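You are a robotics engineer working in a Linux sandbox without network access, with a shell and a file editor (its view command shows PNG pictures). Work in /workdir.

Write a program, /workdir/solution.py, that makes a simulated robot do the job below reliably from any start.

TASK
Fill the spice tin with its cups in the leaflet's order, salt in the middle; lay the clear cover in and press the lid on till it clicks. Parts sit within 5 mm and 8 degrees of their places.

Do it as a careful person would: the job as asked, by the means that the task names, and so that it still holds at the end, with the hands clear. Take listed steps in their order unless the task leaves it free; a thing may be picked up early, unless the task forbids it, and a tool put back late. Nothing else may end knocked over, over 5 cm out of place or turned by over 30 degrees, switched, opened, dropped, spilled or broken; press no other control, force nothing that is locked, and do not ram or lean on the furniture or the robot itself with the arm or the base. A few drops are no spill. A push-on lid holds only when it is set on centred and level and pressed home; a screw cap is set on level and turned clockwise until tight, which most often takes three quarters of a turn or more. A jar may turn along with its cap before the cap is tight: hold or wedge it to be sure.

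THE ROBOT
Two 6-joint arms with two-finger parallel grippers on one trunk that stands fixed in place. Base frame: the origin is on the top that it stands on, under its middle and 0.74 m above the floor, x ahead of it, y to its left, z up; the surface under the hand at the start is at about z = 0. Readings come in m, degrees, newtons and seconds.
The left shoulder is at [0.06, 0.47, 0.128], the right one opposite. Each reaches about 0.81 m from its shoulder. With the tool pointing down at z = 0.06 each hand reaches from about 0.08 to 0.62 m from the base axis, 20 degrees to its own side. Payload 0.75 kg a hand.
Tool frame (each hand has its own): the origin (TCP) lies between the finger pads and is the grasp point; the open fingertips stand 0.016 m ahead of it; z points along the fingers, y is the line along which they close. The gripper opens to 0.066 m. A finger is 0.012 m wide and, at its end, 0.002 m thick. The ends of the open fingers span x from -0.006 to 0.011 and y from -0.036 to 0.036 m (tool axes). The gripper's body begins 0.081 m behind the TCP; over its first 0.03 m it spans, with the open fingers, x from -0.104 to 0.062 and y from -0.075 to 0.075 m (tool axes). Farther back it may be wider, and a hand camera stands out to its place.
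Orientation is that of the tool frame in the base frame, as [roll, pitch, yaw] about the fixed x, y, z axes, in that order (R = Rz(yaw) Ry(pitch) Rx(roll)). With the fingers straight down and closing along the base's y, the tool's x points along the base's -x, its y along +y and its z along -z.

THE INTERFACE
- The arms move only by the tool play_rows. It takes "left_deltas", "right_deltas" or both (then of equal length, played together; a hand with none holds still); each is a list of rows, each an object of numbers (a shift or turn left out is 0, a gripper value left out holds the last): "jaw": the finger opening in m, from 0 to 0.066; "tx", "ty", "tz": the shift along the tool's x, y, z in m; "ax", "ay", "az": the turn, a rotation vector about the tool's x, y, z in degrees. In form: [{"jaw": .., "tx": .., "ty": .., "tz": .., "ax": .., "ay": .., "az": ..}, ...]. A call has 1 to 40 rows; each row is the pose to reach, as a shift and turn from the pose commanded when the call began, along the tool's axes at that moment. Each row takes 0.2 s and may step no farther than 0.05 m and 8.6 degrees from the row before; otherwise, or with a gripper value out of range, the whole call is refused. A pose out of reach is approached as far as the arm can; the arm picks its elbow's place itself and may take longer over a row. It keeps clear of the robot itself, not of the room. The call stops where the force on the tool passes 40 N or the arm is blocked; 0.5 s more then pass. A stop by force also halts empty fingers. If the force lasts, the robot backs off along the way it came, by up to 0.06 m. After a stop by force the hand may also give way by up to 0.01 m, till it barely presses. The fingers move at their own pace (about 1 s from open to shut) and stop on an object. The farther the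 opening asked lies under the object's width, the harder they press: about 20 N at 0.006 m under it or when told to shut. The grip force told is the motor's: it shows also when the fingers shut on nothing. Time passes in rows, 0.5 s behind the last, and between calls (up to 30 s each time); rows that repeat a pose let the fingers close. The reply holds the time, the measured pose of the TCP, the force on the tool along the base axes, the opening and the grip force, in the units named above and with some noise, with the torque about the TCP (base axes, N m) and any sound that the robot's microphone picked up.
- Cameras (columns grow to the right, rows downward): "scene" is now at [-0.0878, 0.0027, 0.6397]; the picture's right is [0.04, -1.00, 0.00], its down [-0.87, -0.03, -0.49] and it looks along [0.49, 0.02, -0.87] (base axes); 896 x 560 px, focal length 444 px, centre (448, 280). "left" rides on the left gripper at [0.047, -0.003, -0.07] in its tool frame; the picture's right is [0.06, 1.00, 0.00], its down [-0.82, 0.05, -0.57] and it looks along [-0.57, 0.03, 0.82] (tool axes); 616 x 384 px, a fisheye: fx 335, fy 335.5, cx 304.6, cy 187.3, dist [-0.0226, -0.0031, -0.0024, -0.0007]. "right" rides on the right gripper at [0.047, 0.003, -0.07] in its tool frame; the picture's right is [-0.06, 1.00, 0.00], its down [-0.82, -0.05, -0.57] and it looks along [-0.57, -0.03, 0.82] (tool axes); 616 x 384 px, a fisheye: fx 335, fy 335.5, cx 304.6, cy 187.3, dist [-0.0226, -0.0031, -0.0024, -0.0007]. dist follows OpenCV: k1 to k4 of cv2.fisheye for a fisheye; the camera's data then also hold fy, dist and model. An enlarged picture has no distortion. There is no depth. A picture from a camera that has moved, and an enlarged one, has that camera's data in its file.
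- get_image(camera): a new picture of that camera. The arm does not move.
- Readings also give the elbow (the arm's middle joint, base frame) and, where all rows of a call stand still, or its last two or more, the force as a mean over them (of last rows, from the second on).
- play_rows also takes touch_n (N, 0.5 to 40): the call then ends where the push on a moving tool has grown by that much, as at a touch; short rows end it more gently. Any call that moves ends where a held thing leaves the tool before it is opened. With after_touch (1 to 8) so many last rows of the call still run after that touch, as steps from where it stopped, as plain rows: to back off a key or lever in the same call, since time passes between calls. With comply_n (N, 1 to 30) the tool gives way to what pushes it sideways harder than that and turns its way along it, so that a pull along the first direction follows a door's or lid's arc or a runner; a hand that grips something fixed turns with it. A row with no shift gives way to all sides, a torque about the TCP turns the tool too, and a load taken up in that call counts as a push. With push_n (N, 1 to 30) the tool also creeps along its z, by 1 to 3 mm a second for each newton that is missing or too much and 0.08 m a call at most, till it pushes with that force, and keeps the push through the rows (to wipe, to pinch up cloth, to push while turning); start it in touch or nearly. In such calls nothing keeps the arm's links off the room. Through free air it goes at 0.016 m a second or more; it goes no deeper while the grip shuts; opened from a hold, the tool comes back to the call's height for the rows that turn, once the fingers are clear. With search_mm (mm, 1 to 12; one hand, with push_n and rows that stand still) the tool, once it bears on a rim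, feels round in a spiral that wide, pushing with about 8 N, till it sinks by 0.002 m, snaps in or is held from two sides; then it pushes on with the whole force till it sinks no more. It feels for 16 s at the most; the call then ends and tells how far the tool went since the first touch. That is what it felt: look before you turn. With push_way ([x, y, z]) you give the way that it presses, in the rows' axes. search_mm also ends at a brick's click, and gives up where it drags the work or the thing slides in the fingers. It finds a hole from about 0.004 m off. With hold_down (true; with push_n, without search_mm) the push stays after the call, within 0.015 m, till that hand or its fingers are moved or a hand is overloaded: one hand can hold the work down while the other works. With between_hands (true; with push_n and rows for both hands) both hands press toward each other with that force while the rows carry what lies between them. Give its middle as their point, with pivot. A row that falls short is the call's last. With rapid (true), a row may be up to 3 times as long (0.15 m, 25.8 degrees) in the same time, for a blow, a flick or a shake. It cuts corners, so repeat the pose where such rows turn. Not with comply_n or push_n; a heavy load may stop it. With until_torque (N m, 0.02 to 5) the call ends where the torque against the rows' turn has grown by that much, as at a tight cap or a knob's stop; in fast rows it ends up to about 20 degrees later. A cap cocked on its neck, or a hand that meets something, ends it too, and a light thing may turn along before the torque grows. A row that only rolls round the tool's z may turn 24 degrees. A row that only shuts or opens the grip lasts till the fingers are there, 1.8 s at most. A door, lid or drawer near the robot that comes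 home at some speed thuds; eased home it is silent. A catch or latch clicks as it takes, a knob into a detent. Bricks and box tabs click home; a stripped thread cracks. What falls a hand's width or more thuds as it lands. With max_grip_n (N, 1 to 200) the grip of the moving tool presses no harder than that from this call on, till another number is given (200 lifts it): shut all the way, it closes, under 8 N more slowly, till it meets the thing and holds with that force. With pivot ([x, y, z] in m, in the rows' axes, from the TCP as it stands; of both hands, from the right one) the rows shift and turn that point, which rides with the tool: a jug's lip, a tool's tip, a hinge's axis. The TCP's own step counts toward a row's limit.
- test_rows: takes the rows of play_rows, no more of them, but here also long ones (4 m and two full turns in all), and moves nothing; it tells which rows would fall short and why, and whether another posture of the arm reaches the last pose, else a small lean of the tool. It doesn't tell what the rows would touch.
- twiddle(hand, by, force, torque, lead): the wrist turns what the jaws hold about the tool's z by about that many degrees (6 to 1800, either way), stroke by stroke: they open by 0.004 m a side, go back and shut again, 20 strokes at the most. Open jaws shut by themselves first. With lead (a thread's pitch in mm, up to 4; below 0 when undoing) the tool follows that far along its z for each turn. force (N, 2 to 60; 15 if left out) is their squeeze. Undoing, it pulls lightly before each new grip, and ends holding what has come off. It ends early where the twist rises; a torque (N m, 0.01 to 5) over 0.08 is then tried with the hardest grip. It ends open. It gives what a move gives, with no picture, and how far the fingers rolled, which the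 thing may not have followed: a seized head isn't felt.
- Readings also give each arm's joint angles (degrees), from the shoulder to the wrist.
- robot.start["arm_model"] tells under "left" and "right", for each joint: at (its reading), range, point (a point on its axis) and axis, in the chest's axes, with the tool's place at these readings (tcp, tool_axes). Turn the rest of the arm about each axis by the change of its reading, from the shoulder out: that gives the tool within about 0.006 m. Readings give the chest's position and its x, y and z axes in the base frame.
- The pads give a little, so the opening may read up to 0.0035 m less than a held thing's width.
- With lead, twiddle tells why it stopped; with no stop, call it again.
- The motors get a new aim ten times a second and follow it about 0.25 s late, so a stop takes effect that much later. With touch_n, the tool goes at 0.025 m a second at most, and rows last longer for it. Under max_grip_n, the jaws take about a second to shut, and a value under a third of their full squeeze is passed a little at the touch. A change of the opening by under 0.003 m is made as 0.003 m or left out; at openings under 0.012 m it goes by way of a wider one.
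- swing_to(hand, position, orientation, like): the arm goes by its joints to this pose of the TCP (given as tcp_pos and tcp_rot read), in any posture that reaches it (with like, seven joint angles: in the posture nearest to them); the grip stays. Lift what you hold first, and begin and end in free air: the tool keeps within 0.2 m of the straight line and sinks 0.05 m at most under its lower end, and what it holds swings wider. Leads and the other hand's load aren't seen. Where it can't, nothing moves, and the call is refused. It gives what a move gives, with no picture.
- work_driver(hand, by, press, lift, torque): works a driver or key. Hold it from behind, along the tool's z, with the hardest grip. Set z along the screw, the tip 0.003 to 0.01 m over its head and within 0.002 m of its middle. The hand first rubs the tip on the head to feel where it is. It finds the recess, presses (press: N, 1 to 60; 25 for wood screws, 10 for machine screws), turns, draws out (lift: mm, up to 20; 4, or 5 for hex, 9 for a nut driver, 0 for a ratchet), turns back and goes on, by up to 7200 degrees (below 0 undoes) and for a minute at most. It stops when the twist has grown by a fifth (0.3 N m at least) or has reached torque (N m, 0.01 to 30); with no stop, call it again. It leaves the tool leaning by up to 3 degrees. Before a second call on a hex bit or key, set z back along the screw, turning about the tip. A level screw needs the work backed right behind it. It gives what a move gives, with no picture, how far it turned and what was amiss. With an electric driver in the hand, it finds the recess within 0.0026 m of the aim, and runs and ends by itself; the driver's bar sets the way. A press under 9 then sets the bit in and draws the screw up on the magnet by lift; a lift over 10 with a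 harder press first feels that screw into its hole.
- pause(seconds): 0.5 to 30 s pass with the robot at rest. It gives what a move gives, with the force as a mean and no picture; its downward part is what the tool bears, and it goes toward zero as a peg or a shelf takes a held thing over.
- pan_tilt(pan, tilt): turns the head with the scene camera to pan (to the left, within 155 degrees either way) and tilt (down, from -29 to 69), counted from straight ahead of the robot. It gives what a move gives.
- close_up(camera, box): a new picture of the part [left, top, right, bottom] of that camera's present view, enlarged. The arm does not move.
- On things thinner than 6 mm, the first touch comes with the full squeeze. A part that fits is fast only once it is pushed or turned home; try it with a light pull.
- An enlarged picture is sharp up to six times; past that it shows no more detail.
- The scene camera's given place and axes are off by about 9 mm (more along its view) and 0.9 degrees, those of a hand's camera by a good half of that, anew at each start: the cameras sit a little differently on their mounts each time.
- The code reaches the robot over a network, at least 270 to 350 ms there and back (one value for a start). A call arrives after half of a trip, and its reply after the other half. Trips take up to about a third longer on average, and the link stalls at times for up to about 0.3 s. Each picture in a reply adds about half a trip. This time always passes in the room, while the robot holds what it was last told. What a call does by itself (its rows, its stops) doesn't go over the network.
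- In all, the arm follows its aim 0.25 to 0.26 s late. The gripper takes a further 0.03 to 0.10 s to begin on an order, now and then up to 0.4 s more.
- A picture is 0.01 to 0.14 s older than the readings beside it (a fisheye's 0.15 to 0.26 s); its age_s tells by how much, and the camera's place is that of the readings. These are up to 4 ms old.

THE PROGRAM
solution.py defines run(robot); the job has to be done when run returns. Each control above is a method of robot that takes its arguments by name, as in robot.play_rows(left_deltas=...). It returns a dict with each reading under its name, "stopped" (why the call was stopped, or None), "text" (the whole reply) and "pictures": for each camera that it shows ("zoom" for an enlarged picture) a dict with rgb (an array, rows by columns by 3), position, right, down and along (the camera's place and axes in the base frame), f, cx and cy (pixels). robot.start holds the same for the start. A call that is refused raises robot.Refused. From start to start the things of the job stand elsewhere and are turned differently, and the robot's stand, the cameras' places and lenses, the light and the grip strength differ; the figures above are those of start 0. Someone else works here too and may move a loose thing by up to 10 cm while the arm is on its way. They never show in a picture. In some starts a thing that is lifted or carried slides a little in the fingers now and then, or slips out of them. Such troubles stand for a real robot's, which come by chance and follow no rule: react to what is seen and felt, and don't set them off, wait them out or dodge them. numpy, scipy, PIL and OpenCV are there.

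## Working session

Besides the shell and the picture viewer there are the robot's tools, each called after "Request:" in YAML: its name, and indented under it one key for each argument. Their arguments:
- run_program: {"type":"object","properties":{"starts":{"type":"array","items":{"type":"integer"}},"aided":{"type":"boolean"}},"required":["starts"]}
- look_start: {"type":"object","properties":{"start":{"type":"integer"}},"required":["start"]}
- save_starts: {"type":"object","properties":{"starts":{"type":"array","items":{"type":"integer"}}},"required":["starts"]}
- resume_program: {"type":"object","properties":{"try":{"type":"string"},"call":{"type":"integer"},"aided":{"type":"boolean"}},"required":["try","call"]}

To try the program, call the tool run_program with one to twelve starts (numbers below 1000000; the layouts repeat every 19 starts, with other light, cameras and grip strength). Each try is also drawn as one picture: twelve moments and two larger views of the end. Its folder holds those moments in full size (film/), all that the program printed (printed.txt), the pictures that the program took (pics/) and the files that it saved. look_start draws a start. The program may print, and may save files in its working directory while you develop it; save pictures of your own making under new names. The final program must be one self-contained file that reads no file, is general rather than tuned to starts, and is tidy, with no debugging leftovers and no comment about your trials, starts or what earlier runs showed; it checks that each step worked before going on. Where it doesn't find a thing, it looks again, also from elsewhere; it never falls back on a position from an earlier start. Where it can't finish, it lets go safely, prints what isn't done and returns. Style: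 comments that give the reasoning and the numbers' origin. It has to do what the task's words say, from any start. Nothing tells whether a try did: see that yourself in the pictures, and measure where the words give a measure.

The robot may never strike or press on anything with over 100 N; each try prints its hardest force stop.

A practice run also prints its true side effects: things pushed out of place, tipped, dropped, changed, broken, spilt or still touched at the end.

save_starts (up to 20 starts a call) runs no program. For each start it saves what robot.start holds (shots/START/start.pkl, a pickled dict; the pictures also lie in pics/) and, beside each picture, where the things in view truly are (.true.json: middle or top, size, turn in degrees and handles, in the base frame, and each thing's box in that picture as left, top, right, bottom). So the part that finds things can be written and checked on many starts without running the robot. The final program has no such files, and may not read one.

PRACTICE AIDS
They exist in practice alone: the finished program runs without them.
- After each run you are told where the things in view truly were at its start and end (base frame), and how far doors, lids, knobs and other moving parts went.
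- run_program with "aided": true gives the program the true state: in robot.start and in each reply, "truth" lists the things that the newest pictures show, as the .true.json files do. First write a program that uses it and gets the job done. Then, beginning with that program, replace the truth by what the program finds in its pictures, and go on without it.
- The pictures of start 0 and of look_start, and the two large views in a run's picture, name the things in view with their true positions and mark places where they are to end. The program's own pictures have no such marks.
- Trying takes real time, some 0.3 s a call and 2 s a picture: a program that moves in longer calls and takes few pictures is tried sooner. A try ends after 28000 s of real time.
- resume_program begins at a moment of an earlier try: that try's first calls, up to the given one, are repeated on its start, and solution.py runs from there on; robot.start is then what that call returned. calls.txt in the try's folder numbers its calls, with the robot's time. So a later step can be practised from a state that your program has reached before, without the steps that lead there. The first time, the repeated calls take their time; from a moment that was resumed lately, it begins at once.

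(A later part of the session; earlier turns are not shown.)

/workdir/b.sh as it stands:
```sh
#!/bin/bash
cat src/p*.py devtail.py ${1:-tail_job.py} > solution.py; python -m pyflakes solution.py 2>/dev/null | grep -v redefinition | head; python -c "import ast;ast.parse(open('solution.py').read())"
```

View /workdir/runs/040_start110/film.png

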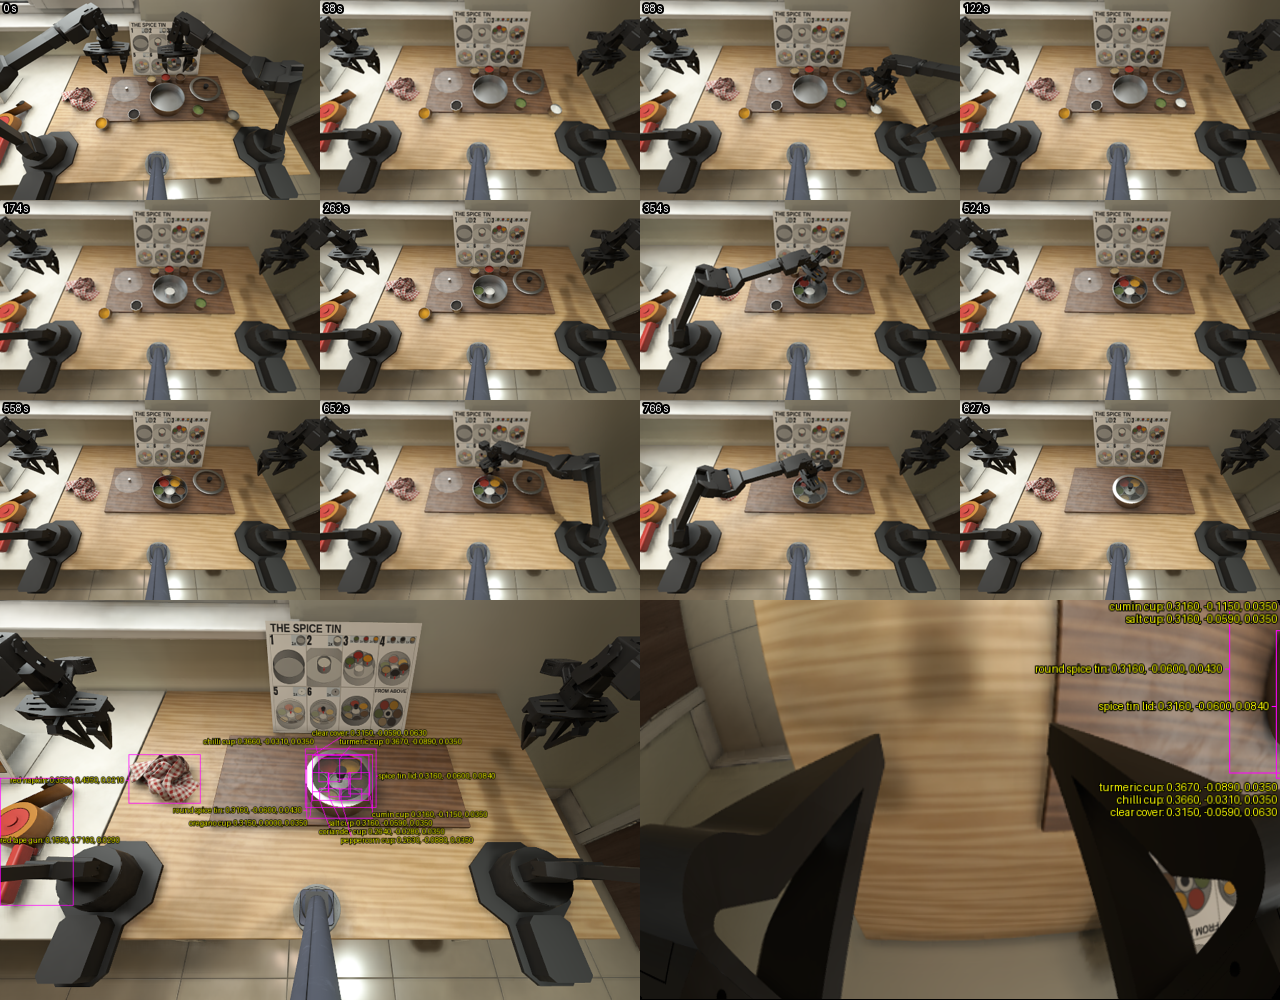

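Request:
run_program:
  starts: [117,118,119,120,121,122,123,124,125,126,127,128]

```text
start 117: the program ran to its end; ended at 545 s after 331 calls; force stops 0; side effects: none; picture: runs/041_start117/film.png
truly, at the start (base frame, m): round spice tin middle [0.32, -0.055, 0.043], turned -90.0 degrees; salt cup middle [0.172, -0.336, 0.019], turned 89.0 degrees; turmeric cup middle [0.163, 0.196, 0.019], turned 29.0 degrees; chilli cup middle [0.477, -0.055, 0.031], turned -90.0 degrees; oregano cup middle [0.22, -0.212, 0.031], turned 122.0 degrees; coriander cup middle [0.477, 0.033, 0.031], turned -90.0 degrees; peppercorn cup middle [0.163, 0.084, 0.019], turned 121.0 degrees; cumin cup middle [0.477, -0.143, 0.031], turned -90.0 degrees; clear cover middle [0.374, 0.21, 0.021], turned -171.0 degrees; spice tin lid middle [0.413, -0.287, 0.029], turned -90.0 degrees; dark wooden board middle [0.365, -0.055, 0.006], turned -90.0 degrees; spice tin leaflet middle [0.629, -0.069, 0.133], turned -90.0 degrees; red napkin middle [0.356, 0.435, 0.021], its own corners [[0.315, 0.455, 0.001], [0.341, 0.335, 0.003], [0.331, 0.495, 0.03], [0.366, 0.523, 0.001]], 20% lying open
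truly, at the end (base frame, m): round spice tin middle [0.321, -0.056, 0.043], turned -90.0 degrees; salt cup middle [0.321, -0.056, 0.035], turned 38.0 degrees; turmeric cup middle [0.372, -0.085, 0.035], turned 73.0 degrees; chilli cup middle [0.372, -0.027, 0.035], turned -160.0 degrees; oregano cup middle [0.321, 0.004, 0.035], turned -163.0 degrees; coriander cup middle [0.269, -0.027, 0.035], turned -11.0 degrees; peppercorn cup middle [0.269, -0.086, 0.035], turned 171.0 degrees; cumin cup middle [0.319, -0.115, 0.035], turned -151.0 degrees; clear cover middle [0.32, -0.056, 0.063], turned -162.0 degrees; spice tin lid middle [0.321, -0.056, 0.084], turned -55.0 degrees; red napkin middle [0.356, 0.435, 0.021], its own corners [[0.315, 0.455, 0.001], [0.341, 0.335, 0.003], [0.331, 0.495, 0.03], [0.366, 0.523, 0.001]], 20% lying open; red tape gun middle [0.159, 0.716, 0.029], turned 10.0 degrees
Done: the cups, the cover and the lid are in their places.

start 118: the program ran to its end; ended at 592 s after 332 calls; force stops 0; side effects: none; picture: runs/041_start118/film.png
truly, at the start (base frame, m): round spice tin middle [0.27, -0.005, 0.043], turned -90.0 degrees; salt cup middle [0.144, -0.311, 0.026], turned -161.0 degrees; turmeric cup middle [0.232, 0.189, 0.031], turned 174.0 degrees; chilli cup middle [0.427, -0.054, 0.031], turned -13.0 degrees; oregano cup middle [0.185, -0.224, 0.031], turned 89.0 degrees; coriander cup middle [0.427, 0.083, 0.031], turned -90.0 degrees; peppercorn cup middle [0.122, 0.247, 0.019], turned 33.0 degrees; cumin cup middle [0.4, -0.176, 0.031], turned -108.0 degrees; clear cover middle [0.363, 0.227, 0.021], turned -90.0 degrees; spice tin lid middle [0.342, -0.33, 0.029], turned -99.0 degrees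; dark wooden board middle [0.315, -0.005, 0.006], turned -90.0 degrees; spice tin leaflet middle [0.575, -0.005, 0.133], turned -90.0 degrees; red napkin middle [0.306, 0.485, 0.021], its own corners [[0.265, 0.505, 0.001], [0.291, 0.385, 0.003], [0.281, 0.545, 0.03], [0.316, 0.573, 0.001]], 20% lying open
truly, at the end (base frame, m): round spice tin middle [0.27, -0.006, 0.043], turned -90.0 degrees; salt cup middle [0.269, -0.006, 0.035], turned 158.0 degrees; turmeric cup middle [0.321, -0.036, 0.035], turned -142.0 degrees; chilli cup middle [0.32, 0.024, 0.035], turned -27.0 degrees; oregano cup middle [0.271, 0.051, 0.035], turned 163.0 degrees; coriander cup middle [0.219, 0.025, 0.035], turned 15.0 degrees; peppercorn cup middle [0.219, -0.035, 0.035], turned 78.0 degrees; cumin cup middle [0.27, -0.064, 0.035], turned -98.0 degrees; clear cover middle [0.27, -0.006, 0.063], turned 0.0 degrees; spice tin lid middle [0.27, -0.006, 0.084], turned 56.0 degrees; red napkin middle [0.306, 0.485, 0.021], its own corners [[0.265, 0.505, 0.001], [0.291, 0.385, 0.003], [0.281, 0.545, 0.03], [0.316, 0.573, 0.001]], 20% lying open; red tape gun middle [0.109, 0.766, 0.029], turned 10.0 degrees
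Done: the cups, the cover and the lid are in their places.

start 119: the program ran to its end; ended at 586 s after 340 calls; force stops 0; side effects: none; picture: runs/041_start119/film.png
truly, at the start (base frame, m): round spice tin middle [0.32, -0.055, 0.043], turned -90.0 degrees; salt cup middle [0.178, -0.345, 0.019], turned 102.0 degrees; turmeric cup middle [0.214, 0.249, 0.031], turned 5.0 degrees; chilli cup middle [0.477, -0.055, 0.031], turned -90.0 degrees; oregano cup middle [0.191, -0.209, 0.026], turned -108.0 degrees; coriander cup middle [0.477, 0.033, 0.031], turned -90.0 degrees; peppercorn cup middle [0.262, 0.135, 0.031], turned 22.0 degrees; cumin cup middle [0.477, -0.143, 0.031], turned -90.0 degrees; clear cover middle [0.413, 0.177, 0.021], turned -90.0 degrees; spice tin lid middle [0.413, -0.287, 0.029], turned -90.0 degrees; dark wooden board middle [0.365, -0.055, 0.006], turned -90.0 degrees; spice tin leaflet middle [0.625, -0.055, 0.133], turned -90.0 degrees; red napkin middle [0.356, 0.435, 0.021], its own corners [[0.315, 0.456, 0.001], [0.341, 0.335, 0.003], [0.331, 0.495, 0.03], [0.366, 0.523, 0.001]], 20% lying open
truly, at the end (base frame, m): round spice tin middle [0.319, -0.053, 0.043], turned -91.0 degrees; salt cup middle [0.319, -0.053, 0.035], turned 66.0 degrees; turmeric cup middle [0.37, -0.084, 0.035], turned 54.0 degrees; chilli cup middle [0.37, -0.024, 0.035], turned -160.0 degrees; oregano cup middle [0.32, 0.006, 0.035], turned -154.0 degrees; coriander cup middle [0.267, -0.024, 0.035], turned -11.0 degrees; peppercorn cup middle [0.267, -0.082, 0.035], turned 122.0 degrees; cumin cup middle [0.317, -0.113, 0.035], turned -150.0 degrees; clear cover middle [0.32, -0.053, 0.063], turned -76.0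 degrees; spice tin lid middle [0.319, -0.053, 0.084], turned -57.0 degrees; red napkin middle [0.356, 0.435, 0.021], its own corners [[0.315, 0.456, 0.001], [0.341, 0.335, 0.003], [0.331, 0.495, 0.03], [0.366, 0.523, 0.001]], 20% lying open; red tape gun middle [0.159, 0.716, 0.029], turned 10.0 degrees
Done: the cups, the cover and the lid are in their places.

start 120: the program ran to its end; ended at 661 s after 375 calls; force stops 0; side effects: none; picture: runs/041_start120/film.png
truly, at the start (base frame, m): round spice tin middle [0.32, -0.005, 0.043], turned -90.0 degrees; salt cup middle [0.17, -0.194, 0.019], turned -155.0 degrees; turmeric cup middle [0.242, 0.144, 0.031], turned 168.0 degrees; chilli cup middle [0.477, -0.005, 0.031], turned -90.0 degrees; oregano cup middle [0.194, -0.302, 0.027], turned -36.0 degrees; coriander cup middle [0.458, 0.087, 0.031], turned -180.0 degrees; peppercorn cup middle [0.168, 0.279, 0.019], turned -131.0 degrees; cumin cup middle [0.477, -0.093, 0.031], turned -90.0 degrees; clear cover middle [0.413, 0.227, 0.021], turned -90.0 degrees; spice tin lid middle [0.413, -0.237, 0.029], turned -90.0 degrees; dark wooden board middle [0.365, -0.005, 0.006], turned -90.0 degrees; spice tin leaflet middle [0.63, 0.01, 0.133], turned -90.0 degrees; red napkin middle [0.356, 0.485, 0.021], its own corners [[0.315, 0.505, 0.001], [0.341, 0.385, 0.003], [0.331, 0.545, 0.03], [0.366, 0.573, 0.001]], 20% lying open
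truly, at the end (base frame, m): round spice tin middle [0.32, -0.005, 0.043], turned -90.0 degrees; salt cup middle [0.319, -0.005, 0.035], turned 151.0 degrees; turmeric cup middle [0.371, -0.036, 0.035], turned -156.0 degrees; chilli cup middle [0.373, 0.024, 0.035], turned -155.0 degrees; oregano cup middle [0.32, 0.051, 0.035], turned -125.0 degrees; coriander cup middle [0.268, 0.025, 0.035], turned -105.0 degrees; peppercorn cup middle [0.269, -0.035, 0.035], turned 91.0 degrees; cumin cup middle [0.319, -0.065, 0.035], turned 126.0 degrees; clear cover middle [0.319, -0.004, 0.063], turned 5.0 degrees; spice tin lid middle [0.32, -0.005, 0.084], turned -15.0 degrees; red napkin middle [0.356, 0.485, 0.021], its own corners [[0.315, 0.505, 0.001], [0.341, 0.385, 0.003], [0.331, 0.545, 0.03], [0.366, 0.573, 0.001]], 20% lying open; red tape gun middle [0.159, 0.766, 0.029], turned 10.0 degrees
Trouble: the left arm was stopped in row 7 (left hand): the held thing left the tool; the commanded pose is now the measured one
Done: the cups, the cover and the lid are in their places.

start 121: the program ran to its end; ended at 599 s after 347 calls; force stops 0; side effects: none; picture: runs/041_start121/film.png
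truly, at the start (base frame, m): round spice tin middle [0.32, -0.055, 0.043], turned -90.0 degrees; salt cup middle [0.272, -0.38, 0.031], turned 66.0 degrees; turmeric cup middle [0.193, 0.247, 0.026], turned -65.0 degrees; chilli cup middle [0.477, -0.055, 0.031], turned -90.0 degrees; oregano cup middle [0.185, -0.204, 0.025], turned -163.0 degrees; coriander cup middle [0.477, 0.033, 0.031], turned -90.0 degrees; peppercorn cup middle [0.172, 0.121, 0.019], turned 72.0 degrees; cumin cup middle [0.477, -0.143, 0.031], turned -90.0 degrees; clear cover middle [0.411, 0.195, 0.021], turned 95.0 degrees; spice tin lid middle [0.413, -0.287, 0.029], turned -90.0 degrees; dark wooden board middle [0.365, -0.055, 0.006], turned -90.0 degrees; red napkin middle [0.356, 0.435, 0.021], its own corners [[0.315, 0.455, 0.001], [0.341, 0.335, 0.003], [0.331, 0.495, 0.03], [0.366, 0.523, 0.001]], 20% lying open; spice tin leaflet middle [0.625, -0.055, 0.133], turned -90.0 degrees
truly, at the end (base frame, m): round spice tin middle [0.321, -0.054, 0.043], turned -90.0 degrees; salt cup middle [0.32, -0.055, 0.035], turned 46.0 degrees; turmeric cup middle [0.372, -0.083, 0.035], turned 37.0 degrees; chilli cup middle [0.372, -0.026, 0.035], turned -116.0 degrees; oregano cup middle [0.321, 0.004, 0.035], turned 146.0 degrees; coriander cup middle [0.27, -0.025, 0.035], turned -12.0 degrees; peppercorn cup middle [0.269, -0.084, 0.035], turned 134.0 degrees; cumin cup middle [0.319, -0.113, 0.035], turned -151.0 degrees; clear cover middle [0.321, -0.055, 0.063], turned 105.0 degrees; spice tin lid middle [0.321, -0.054, 0.084], turned -55.0 degrees; red napkin middle [0.356, 0.435, 0.021], its own corners [[0.315, 0.455, 0.001], [0.341, 0.335, 0.003], [0.331, 0.495, 0.03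], [0.366, 0.523, 0.001]], 20% lying open; red tape gun middle [0.159, 0.716, 0.029], turned 10.0 degrees
Done: the cups, the cover and the lid are in their places.

start 122: the program ran to its end; ended at 600 s after 356 calls; force stops 0; side effects: none; picture: runs/041_start122/film.png
truly, at the start (base frame, m): round spice tin middle [0.316, -0.058, 0.043], turned -90.0 degrees; salt cup middle [0.238, -0.335, 0.031], turned -77.0 degrees; turmeric cup middle [0.265, 0.114, 0.031], turned -107.0 degrees; chilli cup middle [0.473, -0.06, 0.031], turned -90.0 degrees; oregano cup middle [0.255, -0.21, 0.031], turned -90.0 degrees; coriander cup middle [0.474, 0.028, 0.031], turned -90.0 degrees; peppercorn cup middle [0.169, 0.096, 0.019], turned 32.0 degrees; cumin cup middle [0.473, -0.148, 0.031], turned -90.0 degrees; clear cover middle [0.411, 0.173, 0.021], turned -90.0 degrees; spice tin lid middle [0.435, -0.387, 0.028], turned -97.0 degrees; dark wooden board middle [0.361, -0.059, 0.006], turned -90.0 degrees; spice tin leaflet middle [0.625, -0.055, 0.133], turned -90.0 degrees; red napkin middle [0.356, 0.435, 0.021], its own corners [[0.315, 0.455, 0.001], [0.341, 0.335, 0.003], [0.331, 0.495, 0.03], [0.366, 0.523, 0.001]], 20% lying open
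truly, at the end (base frame, m): round spice tin middle [0.317, -0.059, 0.043], turned -90.0 degrees; salt cup middle [0.317, -0.06, 0.035], turned -107.0 degrees; turmeric cup middle [0.367, -0.091, 0.035], turned -66.0 degrees; chilli cup middle [0.369, -0.031, 0.035], turned -160.0 degrees; oregano cup middle [0.318, -0.001, 0.035], turned -29.0 degrees; coriander cup middle [0.266, -0.029, 0.035], turned -11.0 degrees; peppercorn cup middle [0.266, -0.088, 0.035], turned 92.0 degrees; cumin cup middle [0.316, -0.119, 0.035], turned -118.0 degrees; clear cover middle [0.318, -0.06, 0.063], turned -69.0 degrees; spice tin lid middle [0.317, -0.059, 0.084], turned -46.0 degrees; red napkin middle [0.356, 0.435, 0.021], its own corners [[0.315, 0.455, 0.001], [0.341, 0.335, 0.003], [0.331, 0.495, 0.03], [0.366, 0.523, 0.001]], 20% lying open; red tape gun middle [0.159, 0.716, 0.029], turned 10.0 degrees
Trouble: the oregano is not where it was
Trouble: the right arm was stopped in row 7 (right hand): the held thing left the tool; the commanded pose is now the measured one
Done: the cups, the cover and the lid are in their places.

start 123: the program ran to its end; ended at 545 s after 327 calls; force stops 0; side effects: none; picture: runs/041_start123/film.png
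truly, at the start (base frame, m): round spice tin middle [0.32, -0.055, 0.043], turned -90.0 degrees; salt cup middle [0.213, -0.355, 0.031], turned -86.0 degrees; turmeric cup middle [0.237, 0.246, 0.031], turned 12.0 degrees; chilli cup middle [0.477, -0.055, 0.031], turned -90.0 degrees; oregano cup middle [0.161, -0.137, 0.019], turned 90.0 degrees; coriander cup middle [0.477, 0.033, 0.031], turned -90.0 degrees; peppercorn cup middle [0.161, 0.094, 0.019], turned 178.0 degrees; cumin cup middle [0.477, -0.143, 0.031], turned -90.0 degrees; clear cover middle [0.413, 0.177, 0.021], turned -90.0 degrees; spice tin lid middle [0.413, -0.287, 0.029], turned -90.0 degrees; dark wooden board middle [0.365, -0.055, 0.006], turned -90.0 degrees; red napkin middle [0.356, 0.435, 0.021], its own corners [[0.315, 0.456, 0.001], [0.341, 0.335, 0.003], [0.331, 0.495, 0.03], [0.366, 0.523, 0.001]], 20% lying open; spice tin leaflet middle [0.625, -0.055, 0.133], turned -90.0 degrees
truly, at the end (base frame, m): round spice tin middle [0.32, -0.055, 0.043], turned -90.0 degrees; salt cup middle [0.32, -0.055, 0.035], turned -116.0 degrees; turmeric cup middle [0.37, -0.083, 0.035], turned 48.0 degrees; chilli cup middle [0.372, -0.025, 0.035], turned -154.0 degrees; oregano cup middle [0.32, 0.004, 0.035], turned 50.0 degrees; coriander cup middle [0.269, -0.025, 0.035], turned -12.0 degrees; peppercorn cup middle [0.268, -0.084, 0.035], turned -122.0 degrees; cumin cup middle [0.319, -0.114, 0.035], turned -154.0 degrees; clear cover middle [0.32, -0.055, 0.063], turned -65.0 degrees; spice tin lid middle [0.32, -0.055, 0.084], turned -55.0 degrees; red napkin middle [0.356, 0.435, 0.021], its own corners [[0.315, 0.456, 0.001], [0.341, 0.335, 0.003], [0.331, 0.495, 0.03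], [0.366, 0.523, 0.001]], 20% lying open; red tape gun middle [0.159, 0.716, 0.029], turned 10.0 degrees
Done: the cups, the cover and the lid are in their places.

start 124: the program ran to its end; ended at 886 s after 511 calls; force stops 0; side effects: none; picture: runs/041_start124/film.png
truly, at the start (base frame, m): round spice tin middle [0.315, -0.027, 0.043], turned 81.0 degrees; salt cup middle [0.264, -0.316, 0.031], turned -102.0 degrees; turmeric cup middle [0.274, 0.264, 0.031], turned -17.0 degrees; chilli cup middle [0.477, -0.055, 0.031], turned -90.0 degrees; oregano cup middle [0.179, -0.226, 0.019], turned 129.0 degrees; coriander cup middle [0.477, 0.033, 0.031], turned -90.0 degrees; peppercorn cup middle [0.186, 0.177, 0.025], turned 94.0 degrees; cumin cup middle [0.477, -0.143, 0.031], turned -90.0 degrees; clear cover middle [0.413, 0.177, 0.021], turned -90.0 degrees; spice tin lid middle [0.413, -0.287, 0.029], turned -90.0 degrees; dark wooden board middle [0.365, -0.055, 0.006], turned -90.0 degrees; spice tin leaflet middle [0.625, -0.055, 0.133], turned -90.0 degrees; red napkin middle [0.356, 0.435, 0.021], its own corners [[0.315, 0.456, 0.001], [0.341, 0.335, 0.003], [0.331, 0.495, 0.03], [0.366, 0.523, 0.001]], 20% lying open
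truly, at the end (base frame, m): round spice tin middle [0.315, -0.027, 0.043], turned 81.0 degrees; salt cup middle [0.317, -0.026, 0.035], turned -82.0 degrees; turmeric cup middle [0.366, -0.055, 0.035], turned -46.0 degrees; chilli cup middle [0.366, 0.004, 0.035], turned -113.0 degrees; oregano cup middle [0.315, 0.033, 0.035], turned -166.0 degrees; coriander cup middle [0.264, 0.003, 0.035], turned 105.0 degrees; peppercorn cup middle [0.264, -0.058, 0.035], turned 106.0 degrees; cumin cup middle [0.318, -0.084, 0.035], turned -160.0 degrees; clear cover middle [0.315, -0.027, 0.063], turned 15.0 degrees; spice tin lid middle [0.315, -0.027, 0.084], turned 60.0 degrees; red napkin middle [0.356, 0.435, 0.021], its own corners [[0.315, 0.456, 0.001], [0.341, 0.335, 0.003], [0.331, 0.495, 0.03], [0.366, 0.523, 0.001]], 20% lying open; red tape gun middle [0.159, 0.716, 0.029], turned 10.0 degrees
Trouble: the fingers did not get down to the peppercorn
Trouble: the fingers did not get down to the cumin
Done: the cups, the cover and the lid are in their places.

start 125: the program ran to its end; ended at 610 s after 378 calls; force stops 0; side effects: none; picture: runs/041_start125/film.png
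truly, at the start (base frame, m): round spice tin middle [0.267, 0.043, 0.043], turned -90.0 degrees; salt cup middle [0.201, -0.288, 0.031], turned 92.0 degrees; turmeric cup middle [0.205, 0.317, 0.031], turned 105.0 degrees; chilli cup middle [0.406, 0.051, 0.031], turned 87.0 degrees; oregano cup middle [0.149, -0.118, 0.029], turned 74.0 degrees; coriander cup middle [0.424, 0.132, 0.031], turned -90.0 degrees; peppercorn cup middle [0.219, 0.211, 0.031], turned 115.0 degrees; cumin cup middle [0.425, -0.044, 0.031], turned -90.0 degrees; clear cover middle [0.36, 0.275, 0.021], turned -90.0 degrees; spice tin lid middle [0.361, -0.189, 0.029], turned -90.0 degrees; red napkin middle [0.306, 0.535, 0.021], its own corners [[0.265, 0.555, 0.001], [0.291, 0.435, 0.003], [0.281, 0.595, 0.03], [0.316, 0.623, 0.001]], 20% lying open
truly, at the end (base frame, m): round spice tin middle [0.268, 0.043, 0.043], turned -90.0 degrees; salt cup middle [0.269, 0.044, 0.035], turned 106.0 degrees; turmeric cup middle [0.32, 0.014, 0.035], turned 69.0 degrees; chilli cup middle [0.319, 0.073, 0.035], turned 123.0 degrees; oregano cup middle [0.268, 0.103, 0.035], turned 8.0 degrees; coriander cup middle [0.216, 0.074, 0.035], turned 20.0 degrees; peppercorn cup middle [0.217, 0.015, 0.035], turned 40.0 degrees; cumin cup middle [0.267, -0.015, 0.035], turned -129.0 degrees; clear cover middle [0.267, 0.044, 0.063], turned -69.0 degrees; spice tin lid middle [0.268, 0.043, 0.084], turned 5.0 degrees; red napkin middle [0.306, 0.535, 0.021], its own corners [[0.265, 0.555, 0.001], [0.291, 0.435, 0.003], [0.281, 0.595, 0.03], [0.316, 0.623, 0.001]], 20% lying open; red tape gun middle [0.109, 0.816, 0.029], turned 10.0 degrees
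Trouble: the left arm was stopped in row 1 (left hand): the held thing left the tool; the commanded pose is now the measured one
Trouble: the cover is not where it was
Done: the cups, the cover and the lid are in their places.

start 126: the program ran to its end; ended at 594 s after 343 calls; force stops 0; side effects: none; picture: runs/041_start126/film.png
truly, at the start (base frame, m): round spice tin middle [0.32, -0.055, 0.043], turned -90.0 degrees; salt cup middle [0.234, -0.372, 0.031], turned 15.0 degrees; turmeric cup middle [0.259, 0.255, 0.031], turned 121.0 degrees; chilli cup middle [0.477, -0.055, 0.031], turned -90.0 degrees; oregano cup middle [0.161, -0.121, 0.019], turned -155.0 degrees; coriander cup middle [0.477, 0.033, 0.031], turned -90.0 degrees; peppercorn cup middle [0.174, 0.035, 0.019], turned -165.0 degrees; cumin cup middle [0.477, -0.143, 0.031], turned -90.0 degrees; clear cover middle [0.413, 0.177, 0.021], turned -90.0 degrees; spice tin lid middle [0.413, -0.287, 0.029], turned -90.0 degrees; dark wooden board middle [0.365, -0.055, 0.006], turned -90.0 degrees; spice tin leaflet middle [0.625, -0.055, 0.133], turned -90.0 degrees; red napkin middle [0.356, 0.435, 0.021], its own corners [[0.315, 0.456, 0.001], [0.341, 0.335, 0.003], [0.331, 0.495, 0.03], [0.366, 0.523, 0.001]], 20% lying open
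truly, at the end (base frame, m): round spice tin middle [0.32, -0.053, 0.043], turned -90.0 degrees; salt cup middle [0.32, -0.052, 0.035], turned 49.0 degrees; turmeric cup middle [0.37, -0.082, 0.035], turned 91.0 degrees; chilli cup middle [0.371, -0.023, 0.035], turned -145.0 degrees; oregano cup middle [0.32, 0.006, 0.035], turned 160.0 degrees; coriander cup middle [0.268, -0.024, 0.035], turned -11.0 degrees; peppercorn cup middle [0.269, -0.082, 0.035], turned -137.0 degrees; cumin cup middle [0.318, -0.112, 0.035], turned -154.0 degrees; clear cover middle [0.321, -0.052, 0.063], turned -80.0 degrees; spice tin lid middle [0.32, -0.053, 0.084], turned -55.0 degrees; red napkin middle [0.356, 0.435, 0.021], its own corners [[0.315, 0.456, 0.001], [0.341, 0.335, 0.003], [0.331, 0.495, 0.03], [0.366, 0.523, 0.001]], 20% lying open; red tape gun middle [0.159, 0.716, 0.029], turned 10.0 degrees
Trouble: the salt is not where it was
Done: the cups, the cover and the lid are in their places.

start 127: the program ran to its end; ended at 634 s after 387 calls; force stops 0; side effects: none; picture: runs/041_start127/film.png
truly, at the start (base frame, m): round spice tin middle [0.27, -0.005, 0.043], turned -90.0 degrees; salt cup middle [0.187, -0.337, 0.031], turned -106.0 degrees; turmeric cup middle [0.201, 0.346, 0.028], turned -89.0 degrees; chilli cup middle [0.427, -0.005, 0.031], turned -90.0 degrees; oregano cup middle [0.145, -0.209, 0.027], turned 122.0 degrees; coriander cup middle [0.427, 0.083, 0.031], turned -90.0 degrees; peppercorn cup middle [0.189, 0.195, 0.031], turned -46.0 degrees; cumin cup middle [0.427, -0.093, 0.031], turned -90.0 degrees; clear cover middle [0.363, 0.227, 0.021], turned -90.0 degrees; spice tin lid middle [0.363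, -0.237, 0.029], turned -90.0 degrees; dark wooden board middle [0.315, -0.005, 0.006], turned -90.0 degrees; spice tin leaflet middle [0.575, -0.005, 0.133], turned -90.0 degrees; red napkin middle [0.306, 0.485, 0.021], its own corners [[0.265, 0.505, 0.001], [0.291, 0.385, 0.003], [0.281, 0.545, 0.03], [0.316, 0.573, 0.001]], 20% lying open
truly, at the end (base frame, m): round spice tin middle [0.268, -0.009, 0.043], turned -91.0 degrees; salt cup middle [0.267, -0.01, 0.035], turned -27.0 degrees; turmeric cup middle [0.318, -0.04, 0.035], turned 125.0 degrees; chilli cup middle [0.318, 0.019, 0.035], turned -121.0 degrees; oregano cup middle [0.268, 0.05, 0.035], turned 57.0 degrees; coriander cup middle [0.218, 0.022, 0.035], turned 18.0 degrees; peppercorn cup middle [0.217, -0.039, 0.035], turned -121.0 degrees; cumin cup middle [0.265, -0.069, 0.035], turned -166.0 degrees; clear cover middle [0.268, -0.01, 0.063], turned -91.0 degrees; spice tin lid middle [0.268, -0.009, 0.084], turned 49.0 degrees; red napkin middle [0.306, 0.485, 0.021], its own corners [[0.265, 0.505, 0.001], [0.291, 0.385, 0.003], [0.281, 0.545, 0.03], [0.316, 0.573, 0.001]], 20% lying open; red tape gun middle [0.109, 0.766, 0.029], turned 10.0 degrees
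Trouble: the lid has clicked, but is not seen in its place
Trouble: the lid has clicked, but is not seen in its place
Trouble: the lid has clicked, but is not seen in its place
Trouble: the lid has clicked, but is not seen in its place
Trouble: the lid has clicked, but is not seen in its place
Not done: pressing the lid on

start 128: the program ran to its end; ended at 829 s after 503 calls; force stops 0; side effects: none; picture: runs/041_start128/film.png
truly, at the start (base frame, m): round spice tin middle [0.32, -0.055, 0.043], turned -90.0 degrees; salt cup middle [0.264, -0.359, 0.031], turned 82.0 degrees; turmeric cup middle [0.176, 0.109, 0.019], turned -6.0 degrees; chilli cup middle [0.477, -0.055, 0.031], turned -90.0 degrees; oregano cup middle [0.223, -0.203, 0.031], turned -14.0 degrees; coriander cup middle [0.477, 0.033, 0.031], turned -90.0 degrees; peppercorn cup middle [0.258, 0.16, 0.031], turned -12.0 degrees; cumin cup middle [0.477, -0.143, 0.031], turned -90.0 degrees; clear cover middle [0.413, 0.177, 0.021], turned -90.0 degrees; spice tin lid middle [0.413, -0.287, 0.029], turned -90.0 degrees; dark wooden board middle [0.365, -0.055, 0.006], turned -90.0 degrees; spice tin leaflet middle [0.629, -0.083, 0.133], turned -90.0 degrees; red napkin middle [0.356, 0.435, 0.021], its own corners [[0.315, 0.456, 0.001], [0.341, 0.335, 0.003], [0.331, 0.495, 0.03], [0.366, 0.523, 0.001]], 20% lying open
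truly, at the end (base frame, m): round spice tin middle [0.321, -0.054, 0.043], turned -90.0 degrees; salt cup middle [0.32, -0.053, 0.035], turned 55.0 degrees; turmeric cup middle [0.371, -0.085, 0.035], turned 143.0 degrees; chilli cup middle [0.371, -0.025, 0.035], turned -151.0 degrees; oregano cup middle [0.32, 0.006, 0.035], turned 61.0 degrees; coriander cup middle [0.269, -0.024, 0.035], turned -11.0 degrees; peppercorn cup middle [0.268, -0.082, 0.035], turned 79.0 degrees; cumin cup middle [0.319, -0.113, 0.035], turned -156.0 degrees; clear cover middle [0.32, -0.053, 0.063], turned -95.0 degrees; spice tin lid middle [0.321, -0.054, 0.084], turned -1.0 degrees; red napkin middle [0.356, 0.435, 0.021], its own corners [[0.315, 0.456, 0.001], [0.341, 0.335, 0.003], [0.331, 0.495, 0.03], [0.366, 0.523, 0.001]], 20% lying open; red tape gun middle [0.159, 0.716, 0.029], turned 10.0 degrees
Trouble: the right arm was stopped in row 4 (right hand): the held thing left the tool; the commanded pose is now the measured one
Trouble: the salt is not where it was
Trouble: the left arm was stopped in row 4 (left hand): the held thing left the tool; the commanded pose is now the measured one
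Trouble: the left arm was stopped in row 7 (left hand): the held thing left the tool; the commanded pose is now the measured one
Trouble: the lid did not click
Done: the cups, the cover and the lid are in their places.
```

```bash
cd /workdir && wc -l runs/041_start127/calls.txt; sed -n 300,345p runs/041_start127/calls.txt | cut -c1-200; ls runs/041_start127/pics/*.png | tail -32 | xargs -n1 basename | tr '\n' ' '
```

```text
387 runs/041_start127/calls.txt
300 523.4 s play_rows
301 524.4 s play_rows
302 525.8 s play_rows
303 527.4 s play_rows
304 527.7 s get_image
305 530.1 s play_rows
306 537.0 s play_rows
307 537.2 s get_image
308 538.8 s play_rows
309 539.8 s play_rows
310 540.1 s get_image
311 541.6 s play_rows
312 542.7 s play_rows
313 543.9 s play_rows
314 544.9 s play_rows
315 546.1 s play_rows
316 547.1 s play_rows
317 548.1 s play_rows
318 549.1 s play_rows
319 550.1 s play_rows
320 551.1 s play_rows
321 552.1 s play_rows
322 553.1 s play_rows
323 554.1 s play_rows
324 555.1 s play_rows
325 557.3 s play_rows
326 558.9 s play_rows
327 560.1 s play_rows
328 567.1 s play_rows
329 567.4 s close_up
330 568.8 s swing_to
331 569.8 s swing_to
332 571.1 s pan_tilt
333 571.6 s get_image
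334 572.5 s close_up
335 573.0 s close_up
336 573.6 s close_up
337 574.2 s close_up
338 577.0 s close_up
339 578.3 s close_up
340 579.5 s close_up
341 580.9 s close_up
342 582.2 s close_up
343 583.8 s close_up
344 585.0 s swing_to
345 586.0 s swing_to
387_zoom.png 388_zoom.png 389_zoom.png 390_zoom.png 391_zoom.png 392_zoom.png 393_zoom.png 394_zoom.png 395_zoom.png 396_zoom.png 400_scene.png 401_zoom.png 402_zoom.png 403_zoom.png 404_zoom.png 405_zoom.png 406_zoom.png 407_zoom.png 408_zoom.png 409_zoom.png 410_zoom.png 414_scene.png 415_zoom.png 416_zoom.png 417_zoom.png 418_zoom.png 419_zoom.png 420_zoom.png 421_zoom.png 422_zoom.png 423_zoom.png 424_zoom.png 
```

View /workdir/runs/041_start124/film.png

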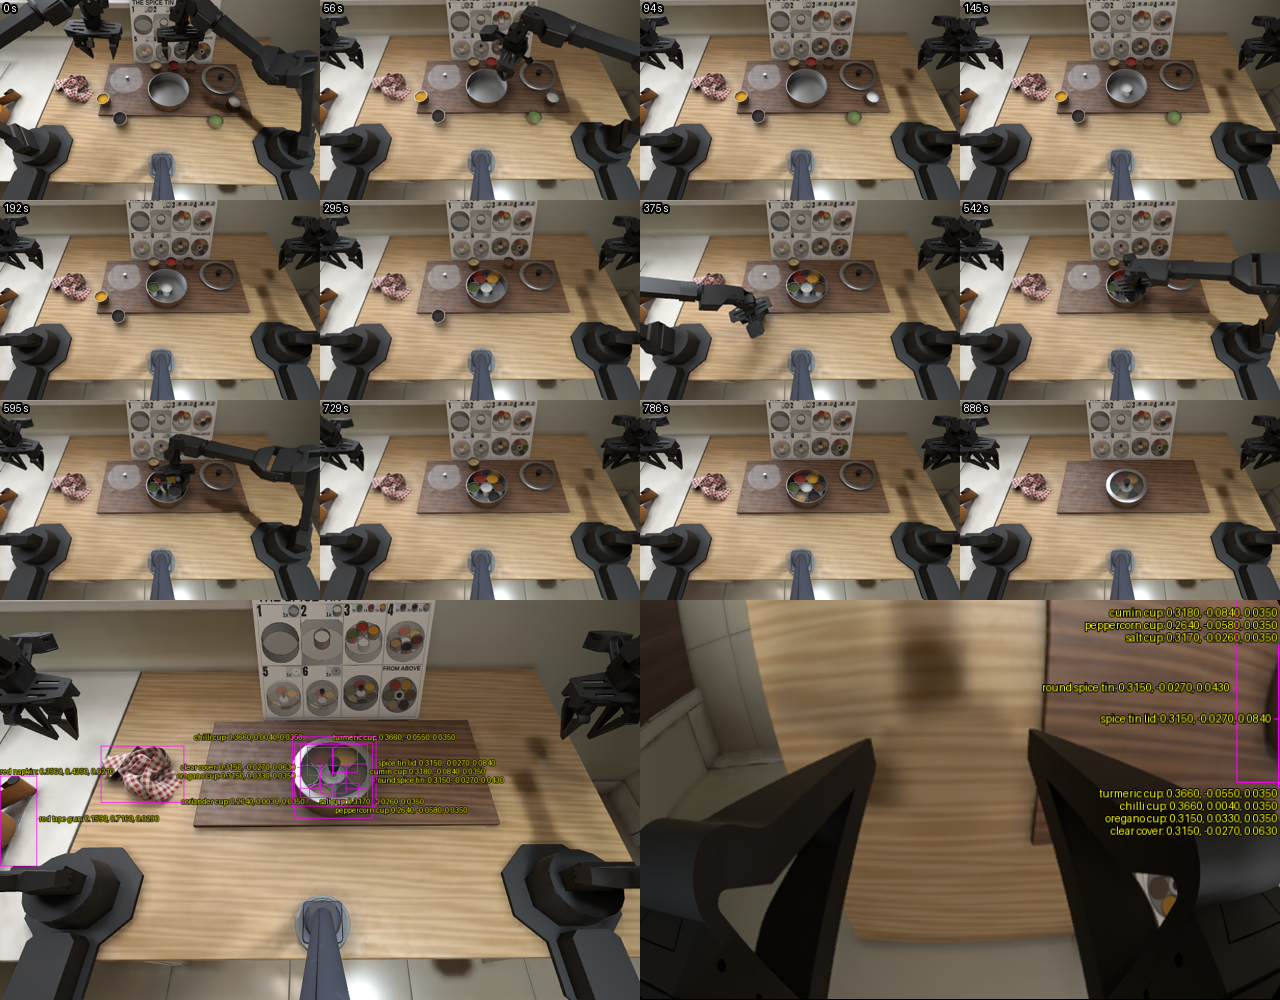

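```bash
cd /workdir && ./b.sh && cat mont.py; ls runs/041_start124/pics/*right.png | xargs -n1 basename | tr '\n' ' '; grep -v play_rows runs/041_start124/calls.txt | sed -n '75,175p' | tr '\n' ';'
```

```text
import sys
from PIL import Image
def mont(files,out,cols=2,scale=1.0):
    ims=[Image.open(f).convert('RGB') if isinstance(f,str) else Image.fromarray(f) for f in files]
    w=max(i.width for i in ims);h=max(i.height for i in ims)
    rows=(len(ims)+cols-1)//cols
    W=Image.new('RGB',(w*cols,h*rows))
    for j,im in enumerate(ims): W.paste(im,((j%cols)*w,(j//cols)*h))
    if scale!=1: W=W.resize((int(W.width*scale),int(W.height*scale)),Image.LANCZOS)
    W.save(out)
if __name__=='__main__':
    mont(sys.argv[4:],sys.argv[1],int(sys.argv[2]),float(sys.argv[3]))

def scatter(x,y,c=None,title='',size=(560,360),xl=None,yl=None):
    import numpy as np, cv2
    W,H=size; im=np.full((H,W,3),255,np.uint8); xl=xl or (x.min(),x.max()); yl=yl or (y.min(),y.max())
    fx=lambda v:int(40+(v-xl[0])/(xl[1]-xl[0]+1e-9)*(W-50)); fy=lambda v:int(H-25-(v-yl[0])/(yl[1]-yl[0]+1e-9)*(H-50))
    def ticks(a,b):
        s=10**np.floor(np.log10((b-a+1e-9)/3)); s*=[1,1,2,2,2,5,5,5,5,5,5][int((b-a)/3/s)]; return np.arange(np.ceil(a/s)*s,b+1e-9,s)
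    for t in ticks(*xl): cv2.line(im,(fx(t),20),(fx(t),H-25),(200,)*3); cv2.putText(im,'%g'%round(t,4),(fx(t)-10,H-8),0,0.4,(0,0,0))
    for t in ticks(*yl): cv2.line(im,(40,fy(t)),(W-10,fy(t)),(200,)*3); cv2.putText(im,'%g'%round(t,4),(2,fy(t)+4),0,0.4,(0,0,0))
    c=np.zeros(len(x)) if c is None else (c-c.min())/(np.ptp(c)+1e-9)
    for a,b,k in zip(x,y,c): cv2.circle(im,(fx(a),fy(b)),2,(int(255*k),0,int(255*(1-k))),-1)
    cv2.putText(im,title,(45,14),0,0.45,(0,0,0)); return im
000_right.png 028_right.png 030_right.png 033_right.png 036_right.png 038_right.png 041_right.png 055_right.png 057_right.png 064_right.png 068_right.png 075_right.png 095_right.png 098_right.png 104_right.png 108_right.png 113_right.png 129_right.png 132_right.png 138_right.png 142_right.png 146_right.png 206_right.png 208_right.png 215_right.png 218_right.png 222_right.png 279_right.png 281_right.png 298_right.png 300_right.png 320_right.png 322_right.png 339_right.png 341_right.png 364_right.png 366_right.png 373_right.png 376_right.png 380_right.png 405_right.png 407_right.png 428_right.png 430_right.png 447_right.png 449_right.png 531_right.png 533_right.png 539_right.png 542_right.png 545_right.png 260 459.8 s get_image;262 462.2 s get_image;277 485.5 s close_up;280 494.3 s get_image;282 496.7 s get_image;295 522.2 s close_up;298 531.0 s get_image;300 533.4 s get_image;306 540.8 s swing_to;310 551.4 s swing_to;311 552.7 s pan_tilt;312 553.0 s get_image;313 553.9 s close_up;314 556.8 s close_up;315 558.3 s close_up;316 559.7 s close_up;317 561.1 s close_up;318 562.7 s close_up;319 564.4 s get_image;322 574.6 s get_image;324 576.9 s get_image;331 585.7 s get_image;334 589.5 s get_image;338 594.0 s get_image;353 615.9 s close_up;354 616.8 s close_up;355 618.1 s close_up;356 619.4 s close_up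;357 620.8 s close_up;358 622.2 s close_up;361 631.0 s get_image;363 633.2 s get_image;369 640.7 s swing_to;373 650.7 s swing_to;374 652.0 s pan_tilt;375 652.3 s get_image;376 653.3 s close_up;377 656.2 s close_up;378 657.5 s close_up;379 658.9 s close_up;380 660.4 s close_up;381 661.9 s close_up;384 671.3 s get_image;386 673.6 s get_image;399 698.7 s close_up;402 707.6 s get_image;404 709.8 s get_image;416 729.3 s close_up;417 730.1 s close_up;418 731.6 s get_image;421 740.6 s get_image;423 742.8 s get_image;430 751.4 s get_image;433 762.1 s get_image;437 766.4 s get_image;446 785.2 s close_up;447 785.9 s close_up;448 786.5 s get_image;451 794.1 s get_image;453 796.2 s get_image;459 803.2 s get_image;462 811.5 s get_image;464 813.2 s get_image;478 835.9 s close_up;479 836.4 s close_up;480 837.0 s get_image;483 842.7 s get_image;485 844.8 s get_image;491 852.1 s get_image;494 862.1 s get_image;497 865.0 s get_image;511 886.2 s close_up;
```

Request:
run_program:
  starts: [124,127,128]
  aided: true

```text
start 124: the program ran to its end; ended at 633 s after 389 calls; force stops 0; side effects: none; picture: runs/042_start124/film.png
truly, at the start (base frame, m): round spice tin middle [0.315, -0.027, 0.043], turned 81.0 degrees; salt cup middle [0.264, -0.316, 0.031], turned -102.0 degrees; turmeric cup middle [0.274, 0.264, 0.031], turned -17.0 degrees; chilli cup middle [0.477, -0.055, 0.031], turned -90.0 degrees; oregano cup middle [0.179, -0.226, 0.019], turned 129.0 degrees; coriander cup middle [0.477, 0.033, 0.031], turned -90.0 degrees; peppercorn cup middle [0.186, 0.177, 0.025], turned 94.0 degrees; cumin cup middle [0.477, -0.143, 0.031], turned -90.0 degrees; clear cover middle [0.413, 0.177, 0.021], turned -90.0 degrees; spice tin lid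 middle [0.413, -0.287, 0.029], turned -90.0 degrees; dark wooden board middle [0.365, -0.055, 0.006], turned -90.0 degrees; spice tin leaflet middle [0.625, -0.055, 0.133], turned -90.0 degrees; red napkin middle [0.356, 0.435, 0.021], its own corners [[0.315, 0.456, 0.001], [0.341, 0.335, 0.003], [0.331, 0.495, 0.03], [0.366, 0.523, 0.001]], 20% lying open
truly, at the end (base frame, m): round spice tin middle [0.312, -0.033, 0.043], turned 82.0 degrees; salt cup middle [0.313, -0.032, 0.035], turned -81.0 degrees; turmeric cup middle [0.364, -0.063, 0.035], turned -47.0 degrees; chilli cup middle [0.364, -0.004, 0.035], turned -119.0 degrees; oregano cup middle [0.31, 0.026, 0.035], turned -165.0 degrees; coriander cup middle [0.261, -0.002, 0.035], turned 105.0 degrees; peppercorn cup middle [0.262, -0.06, 0.035], turned 84.0 degrees; cumin cup middle [0.313, -0.093, 0.035], turned -146.0 degrees; clear cover middle [0.312, -0.033, 0.063], turned 15.0 degrees; spice tin lid middle [0.312, -0.033, 0.084], turned 60.0 degrees; red napkin middle [0.356, 0.435, 0.021], its own corners [[0.315, 0.456, 0.001], [0.341, 0.335, 0.003], [0.331, 0.495, 0.03], [0.366, 0.523, 0.001]], 20% lying open; red tape gun middle [0.159, 0.716, 0.029], turned 10.0 degrees
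t=566 Trouble: the lid has clicked, but is not seen in its place
t=570 Trouble: the lid has clicked, but is not seen in its place
t=586 Trouble: the lid has clicked, but is not seen in its place
t=602 Trouble: the lid has clicked, but is not seen in its place
t=618 Trouble: the lid has clicked, but is not seen in its place
t=633 Not done: pressing the lid on

start 127: the program ran to its end; ended at 589 s after 341 calls; force stops 0; side effects: none; picture: runs/042_start127/film.png
truly, at the start (base frame, m): round spice tin middle [0.27, -0.005, 0.043], turned -90.0 degrees; salt cup middle [0.187, -0.337, 0.031], turned -106.0 degrees; turmeric cup middle [0.201, 0.346, 0.028], turned -89.0 degrees; chilli cup middle [0.427, -0.005, 0.031], turned -90.0 degrees; oregano cup middle [0.145, -0.209, 0.027], turned 122.0 degrees; coriander cup middle [0.427, 0.083, 0.031], turned -90.0 degrees; peppercorn cup middle [0.189, 0.195, 0.031], turned -46.0 degrees; cumin cup middle [0.427, -0.093, 0.031], turned -90.0 degrees; clear cover middle [0.363, 0.227, 0.021], turned -90.0 degrees; spice tin lid middle [0.363, -0.237, 0.029], turned -90.0 degrees; dark wooden board middle [0.315, -0.005, 0.006], turned -90.0 degrees; spice tin leaflet middle [0.575, -0.005, 0.133], turned -90.0 degrees; red napkin middle [0.306, 0.485, 0.021], its own corners [[0.265, 0.505, 0.001], [0.291, 0.385, 0.003], [0.281, 0.545, 0.03], [0.316, 0.573, 0.001]], 20% lying open
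truly, at the end (base frame, m): round spice tin middle [0.271, -0.006, 0.043], turned -90.0 degrees; salt cup middle [0.27, -0.006, 0.035], turned -25.0 degrees; turmeric cup middle [0.322, -0.035, 0.035], turned 127.0 degrees; chilli cup middle [0.322, 0.024, 0.035], turned -124.0 degrees; oregano cup middle [0.27, 0.051, 0.035], turned 59.0 degrees; coriander cup middle [0.219, 0.024, 0.035], turned -30.0 degrees; peppercorn cup middle [0.218, -0.036, 0.035], turned -110.0 degrees; cumin cup middle [0.27, -0.066, 0.035], turned -158.0 degrees; clear cover middle [0.271, -0.006, 0.063], turned -5.0 degrees; spice tin lid middle [0.271, -0.006, 0.084], turned 50.0 degrees; red napkin middle [0.306, 0.485, 0.021], its own corners [[0.265, 0.505, 0.001], [0.291, 0.385, 0.003], [0.281, 0.545, 0.03], [0.316, 0.573, 0.001]], 20% lying open; red tape gun middle [0.109, 0.766, 0.029], turned 10.0 degrees
t=589 Done: the cups, the cover and the lid are in their places.

start 128: the program ran to its end; ended at 655 s after 389 calls; force stops 0; side effects: none; picture: runs/042_start128/film.png
truly, at the start (base frame, m): round spice tin middle [0.32, -0.055, 0.043], turned -90.0 degrees; salt cup middle [0.264, -0.359, 0.031], turned 82.0 degrees; turmeric cup middle [0.176, 0.109, 0.019], turned -6.0 degrees; chilli cup middle [0.477, -0.055, 0.031], turned -90.0 degrees; oregano cup middle [0.223, -0.203, 0.031], turned -14.0 degrees; coriander cup middle [0.477, 0.033, 0.031], turned -90.0 degrees; peppercorn cup middle [0.258, 0.16, 0.031], turned -12.0 degrees; cumin cup middle [0.477, -0.143, 0.031], turned -90.0 degrees; clear cover middle [0.413, 0.177, 0.021], turned -90.0 degrees; spice tin lid middle [0.413, -0.287, 0.029], turned -90.0 degrees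; dark wooden board middle [0.365, -0.055, 0.006], turned -90.0 degrees; spice tin leaflet middle [0.629, -0.083, 0.133], turned -90.0 degrees; red napkin middle [0.356, 0.435, 0.021], its own corners [[0.315, 0.456, 0.001], [0.341, 0.335, 0.003], [0.331, 0.495, 0.03], [0.366, 0.523, 0.001]], 20% lying open
truly, at the end (base frame, m): round spice tin middle [0.32, -0.053, 0.043], turned -90.0 degrees; salt cup middle [0.319, -0.053, 0.035], turned 57.0 degrees; turmeric cup middle [0.37, -0.083, 0.035], turned 53.0 degrees; chilli cup middle [0.37, -0.024, 0.035], turned -150.0 degrees; oregano cup middle [0.318, 0.006, 0.035], turned 46.0 degrees; coriander cup middle [0.267, -0.024, 0.035], turned -11.0 degrees; peppercorn cup middle [0.268, -0.083, 0.035], turned 89.0 degrees; cumin cup middle [0.317, -0.113, 0.035], turned -154.0 degrees; clear cover middle [0.32, -0.055, 0.063], turned -60.0 degrees; spice tin lid middle [0.32, -0.053, 0.084], turned -82.0 degrees; red napkin middle [0.356, 0.435, 0.021], its own corners [[0.315, 0.456, 0.001], [0.341, 0.335, 0.003], [0.331, 0.495, 0.03], [0.366, 0.523, 0.001]], 20% lying open; red tape gun middle [0.159, 0.716, 0.029], turned 10.0 degrees
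t=85 Trouble: the salt is not where it was
t=125 Trouble: the right arm was stopped in row 4 (right hand): the held thing left the tool; the commanded pose is now the measured one
t=588 Trouble: the right arm was stopped in row 4 (right hand): the held thing left the tool; the commanded pose is now the measured one
t=654 Done: the cups, the cover and the lid are in their places.
```

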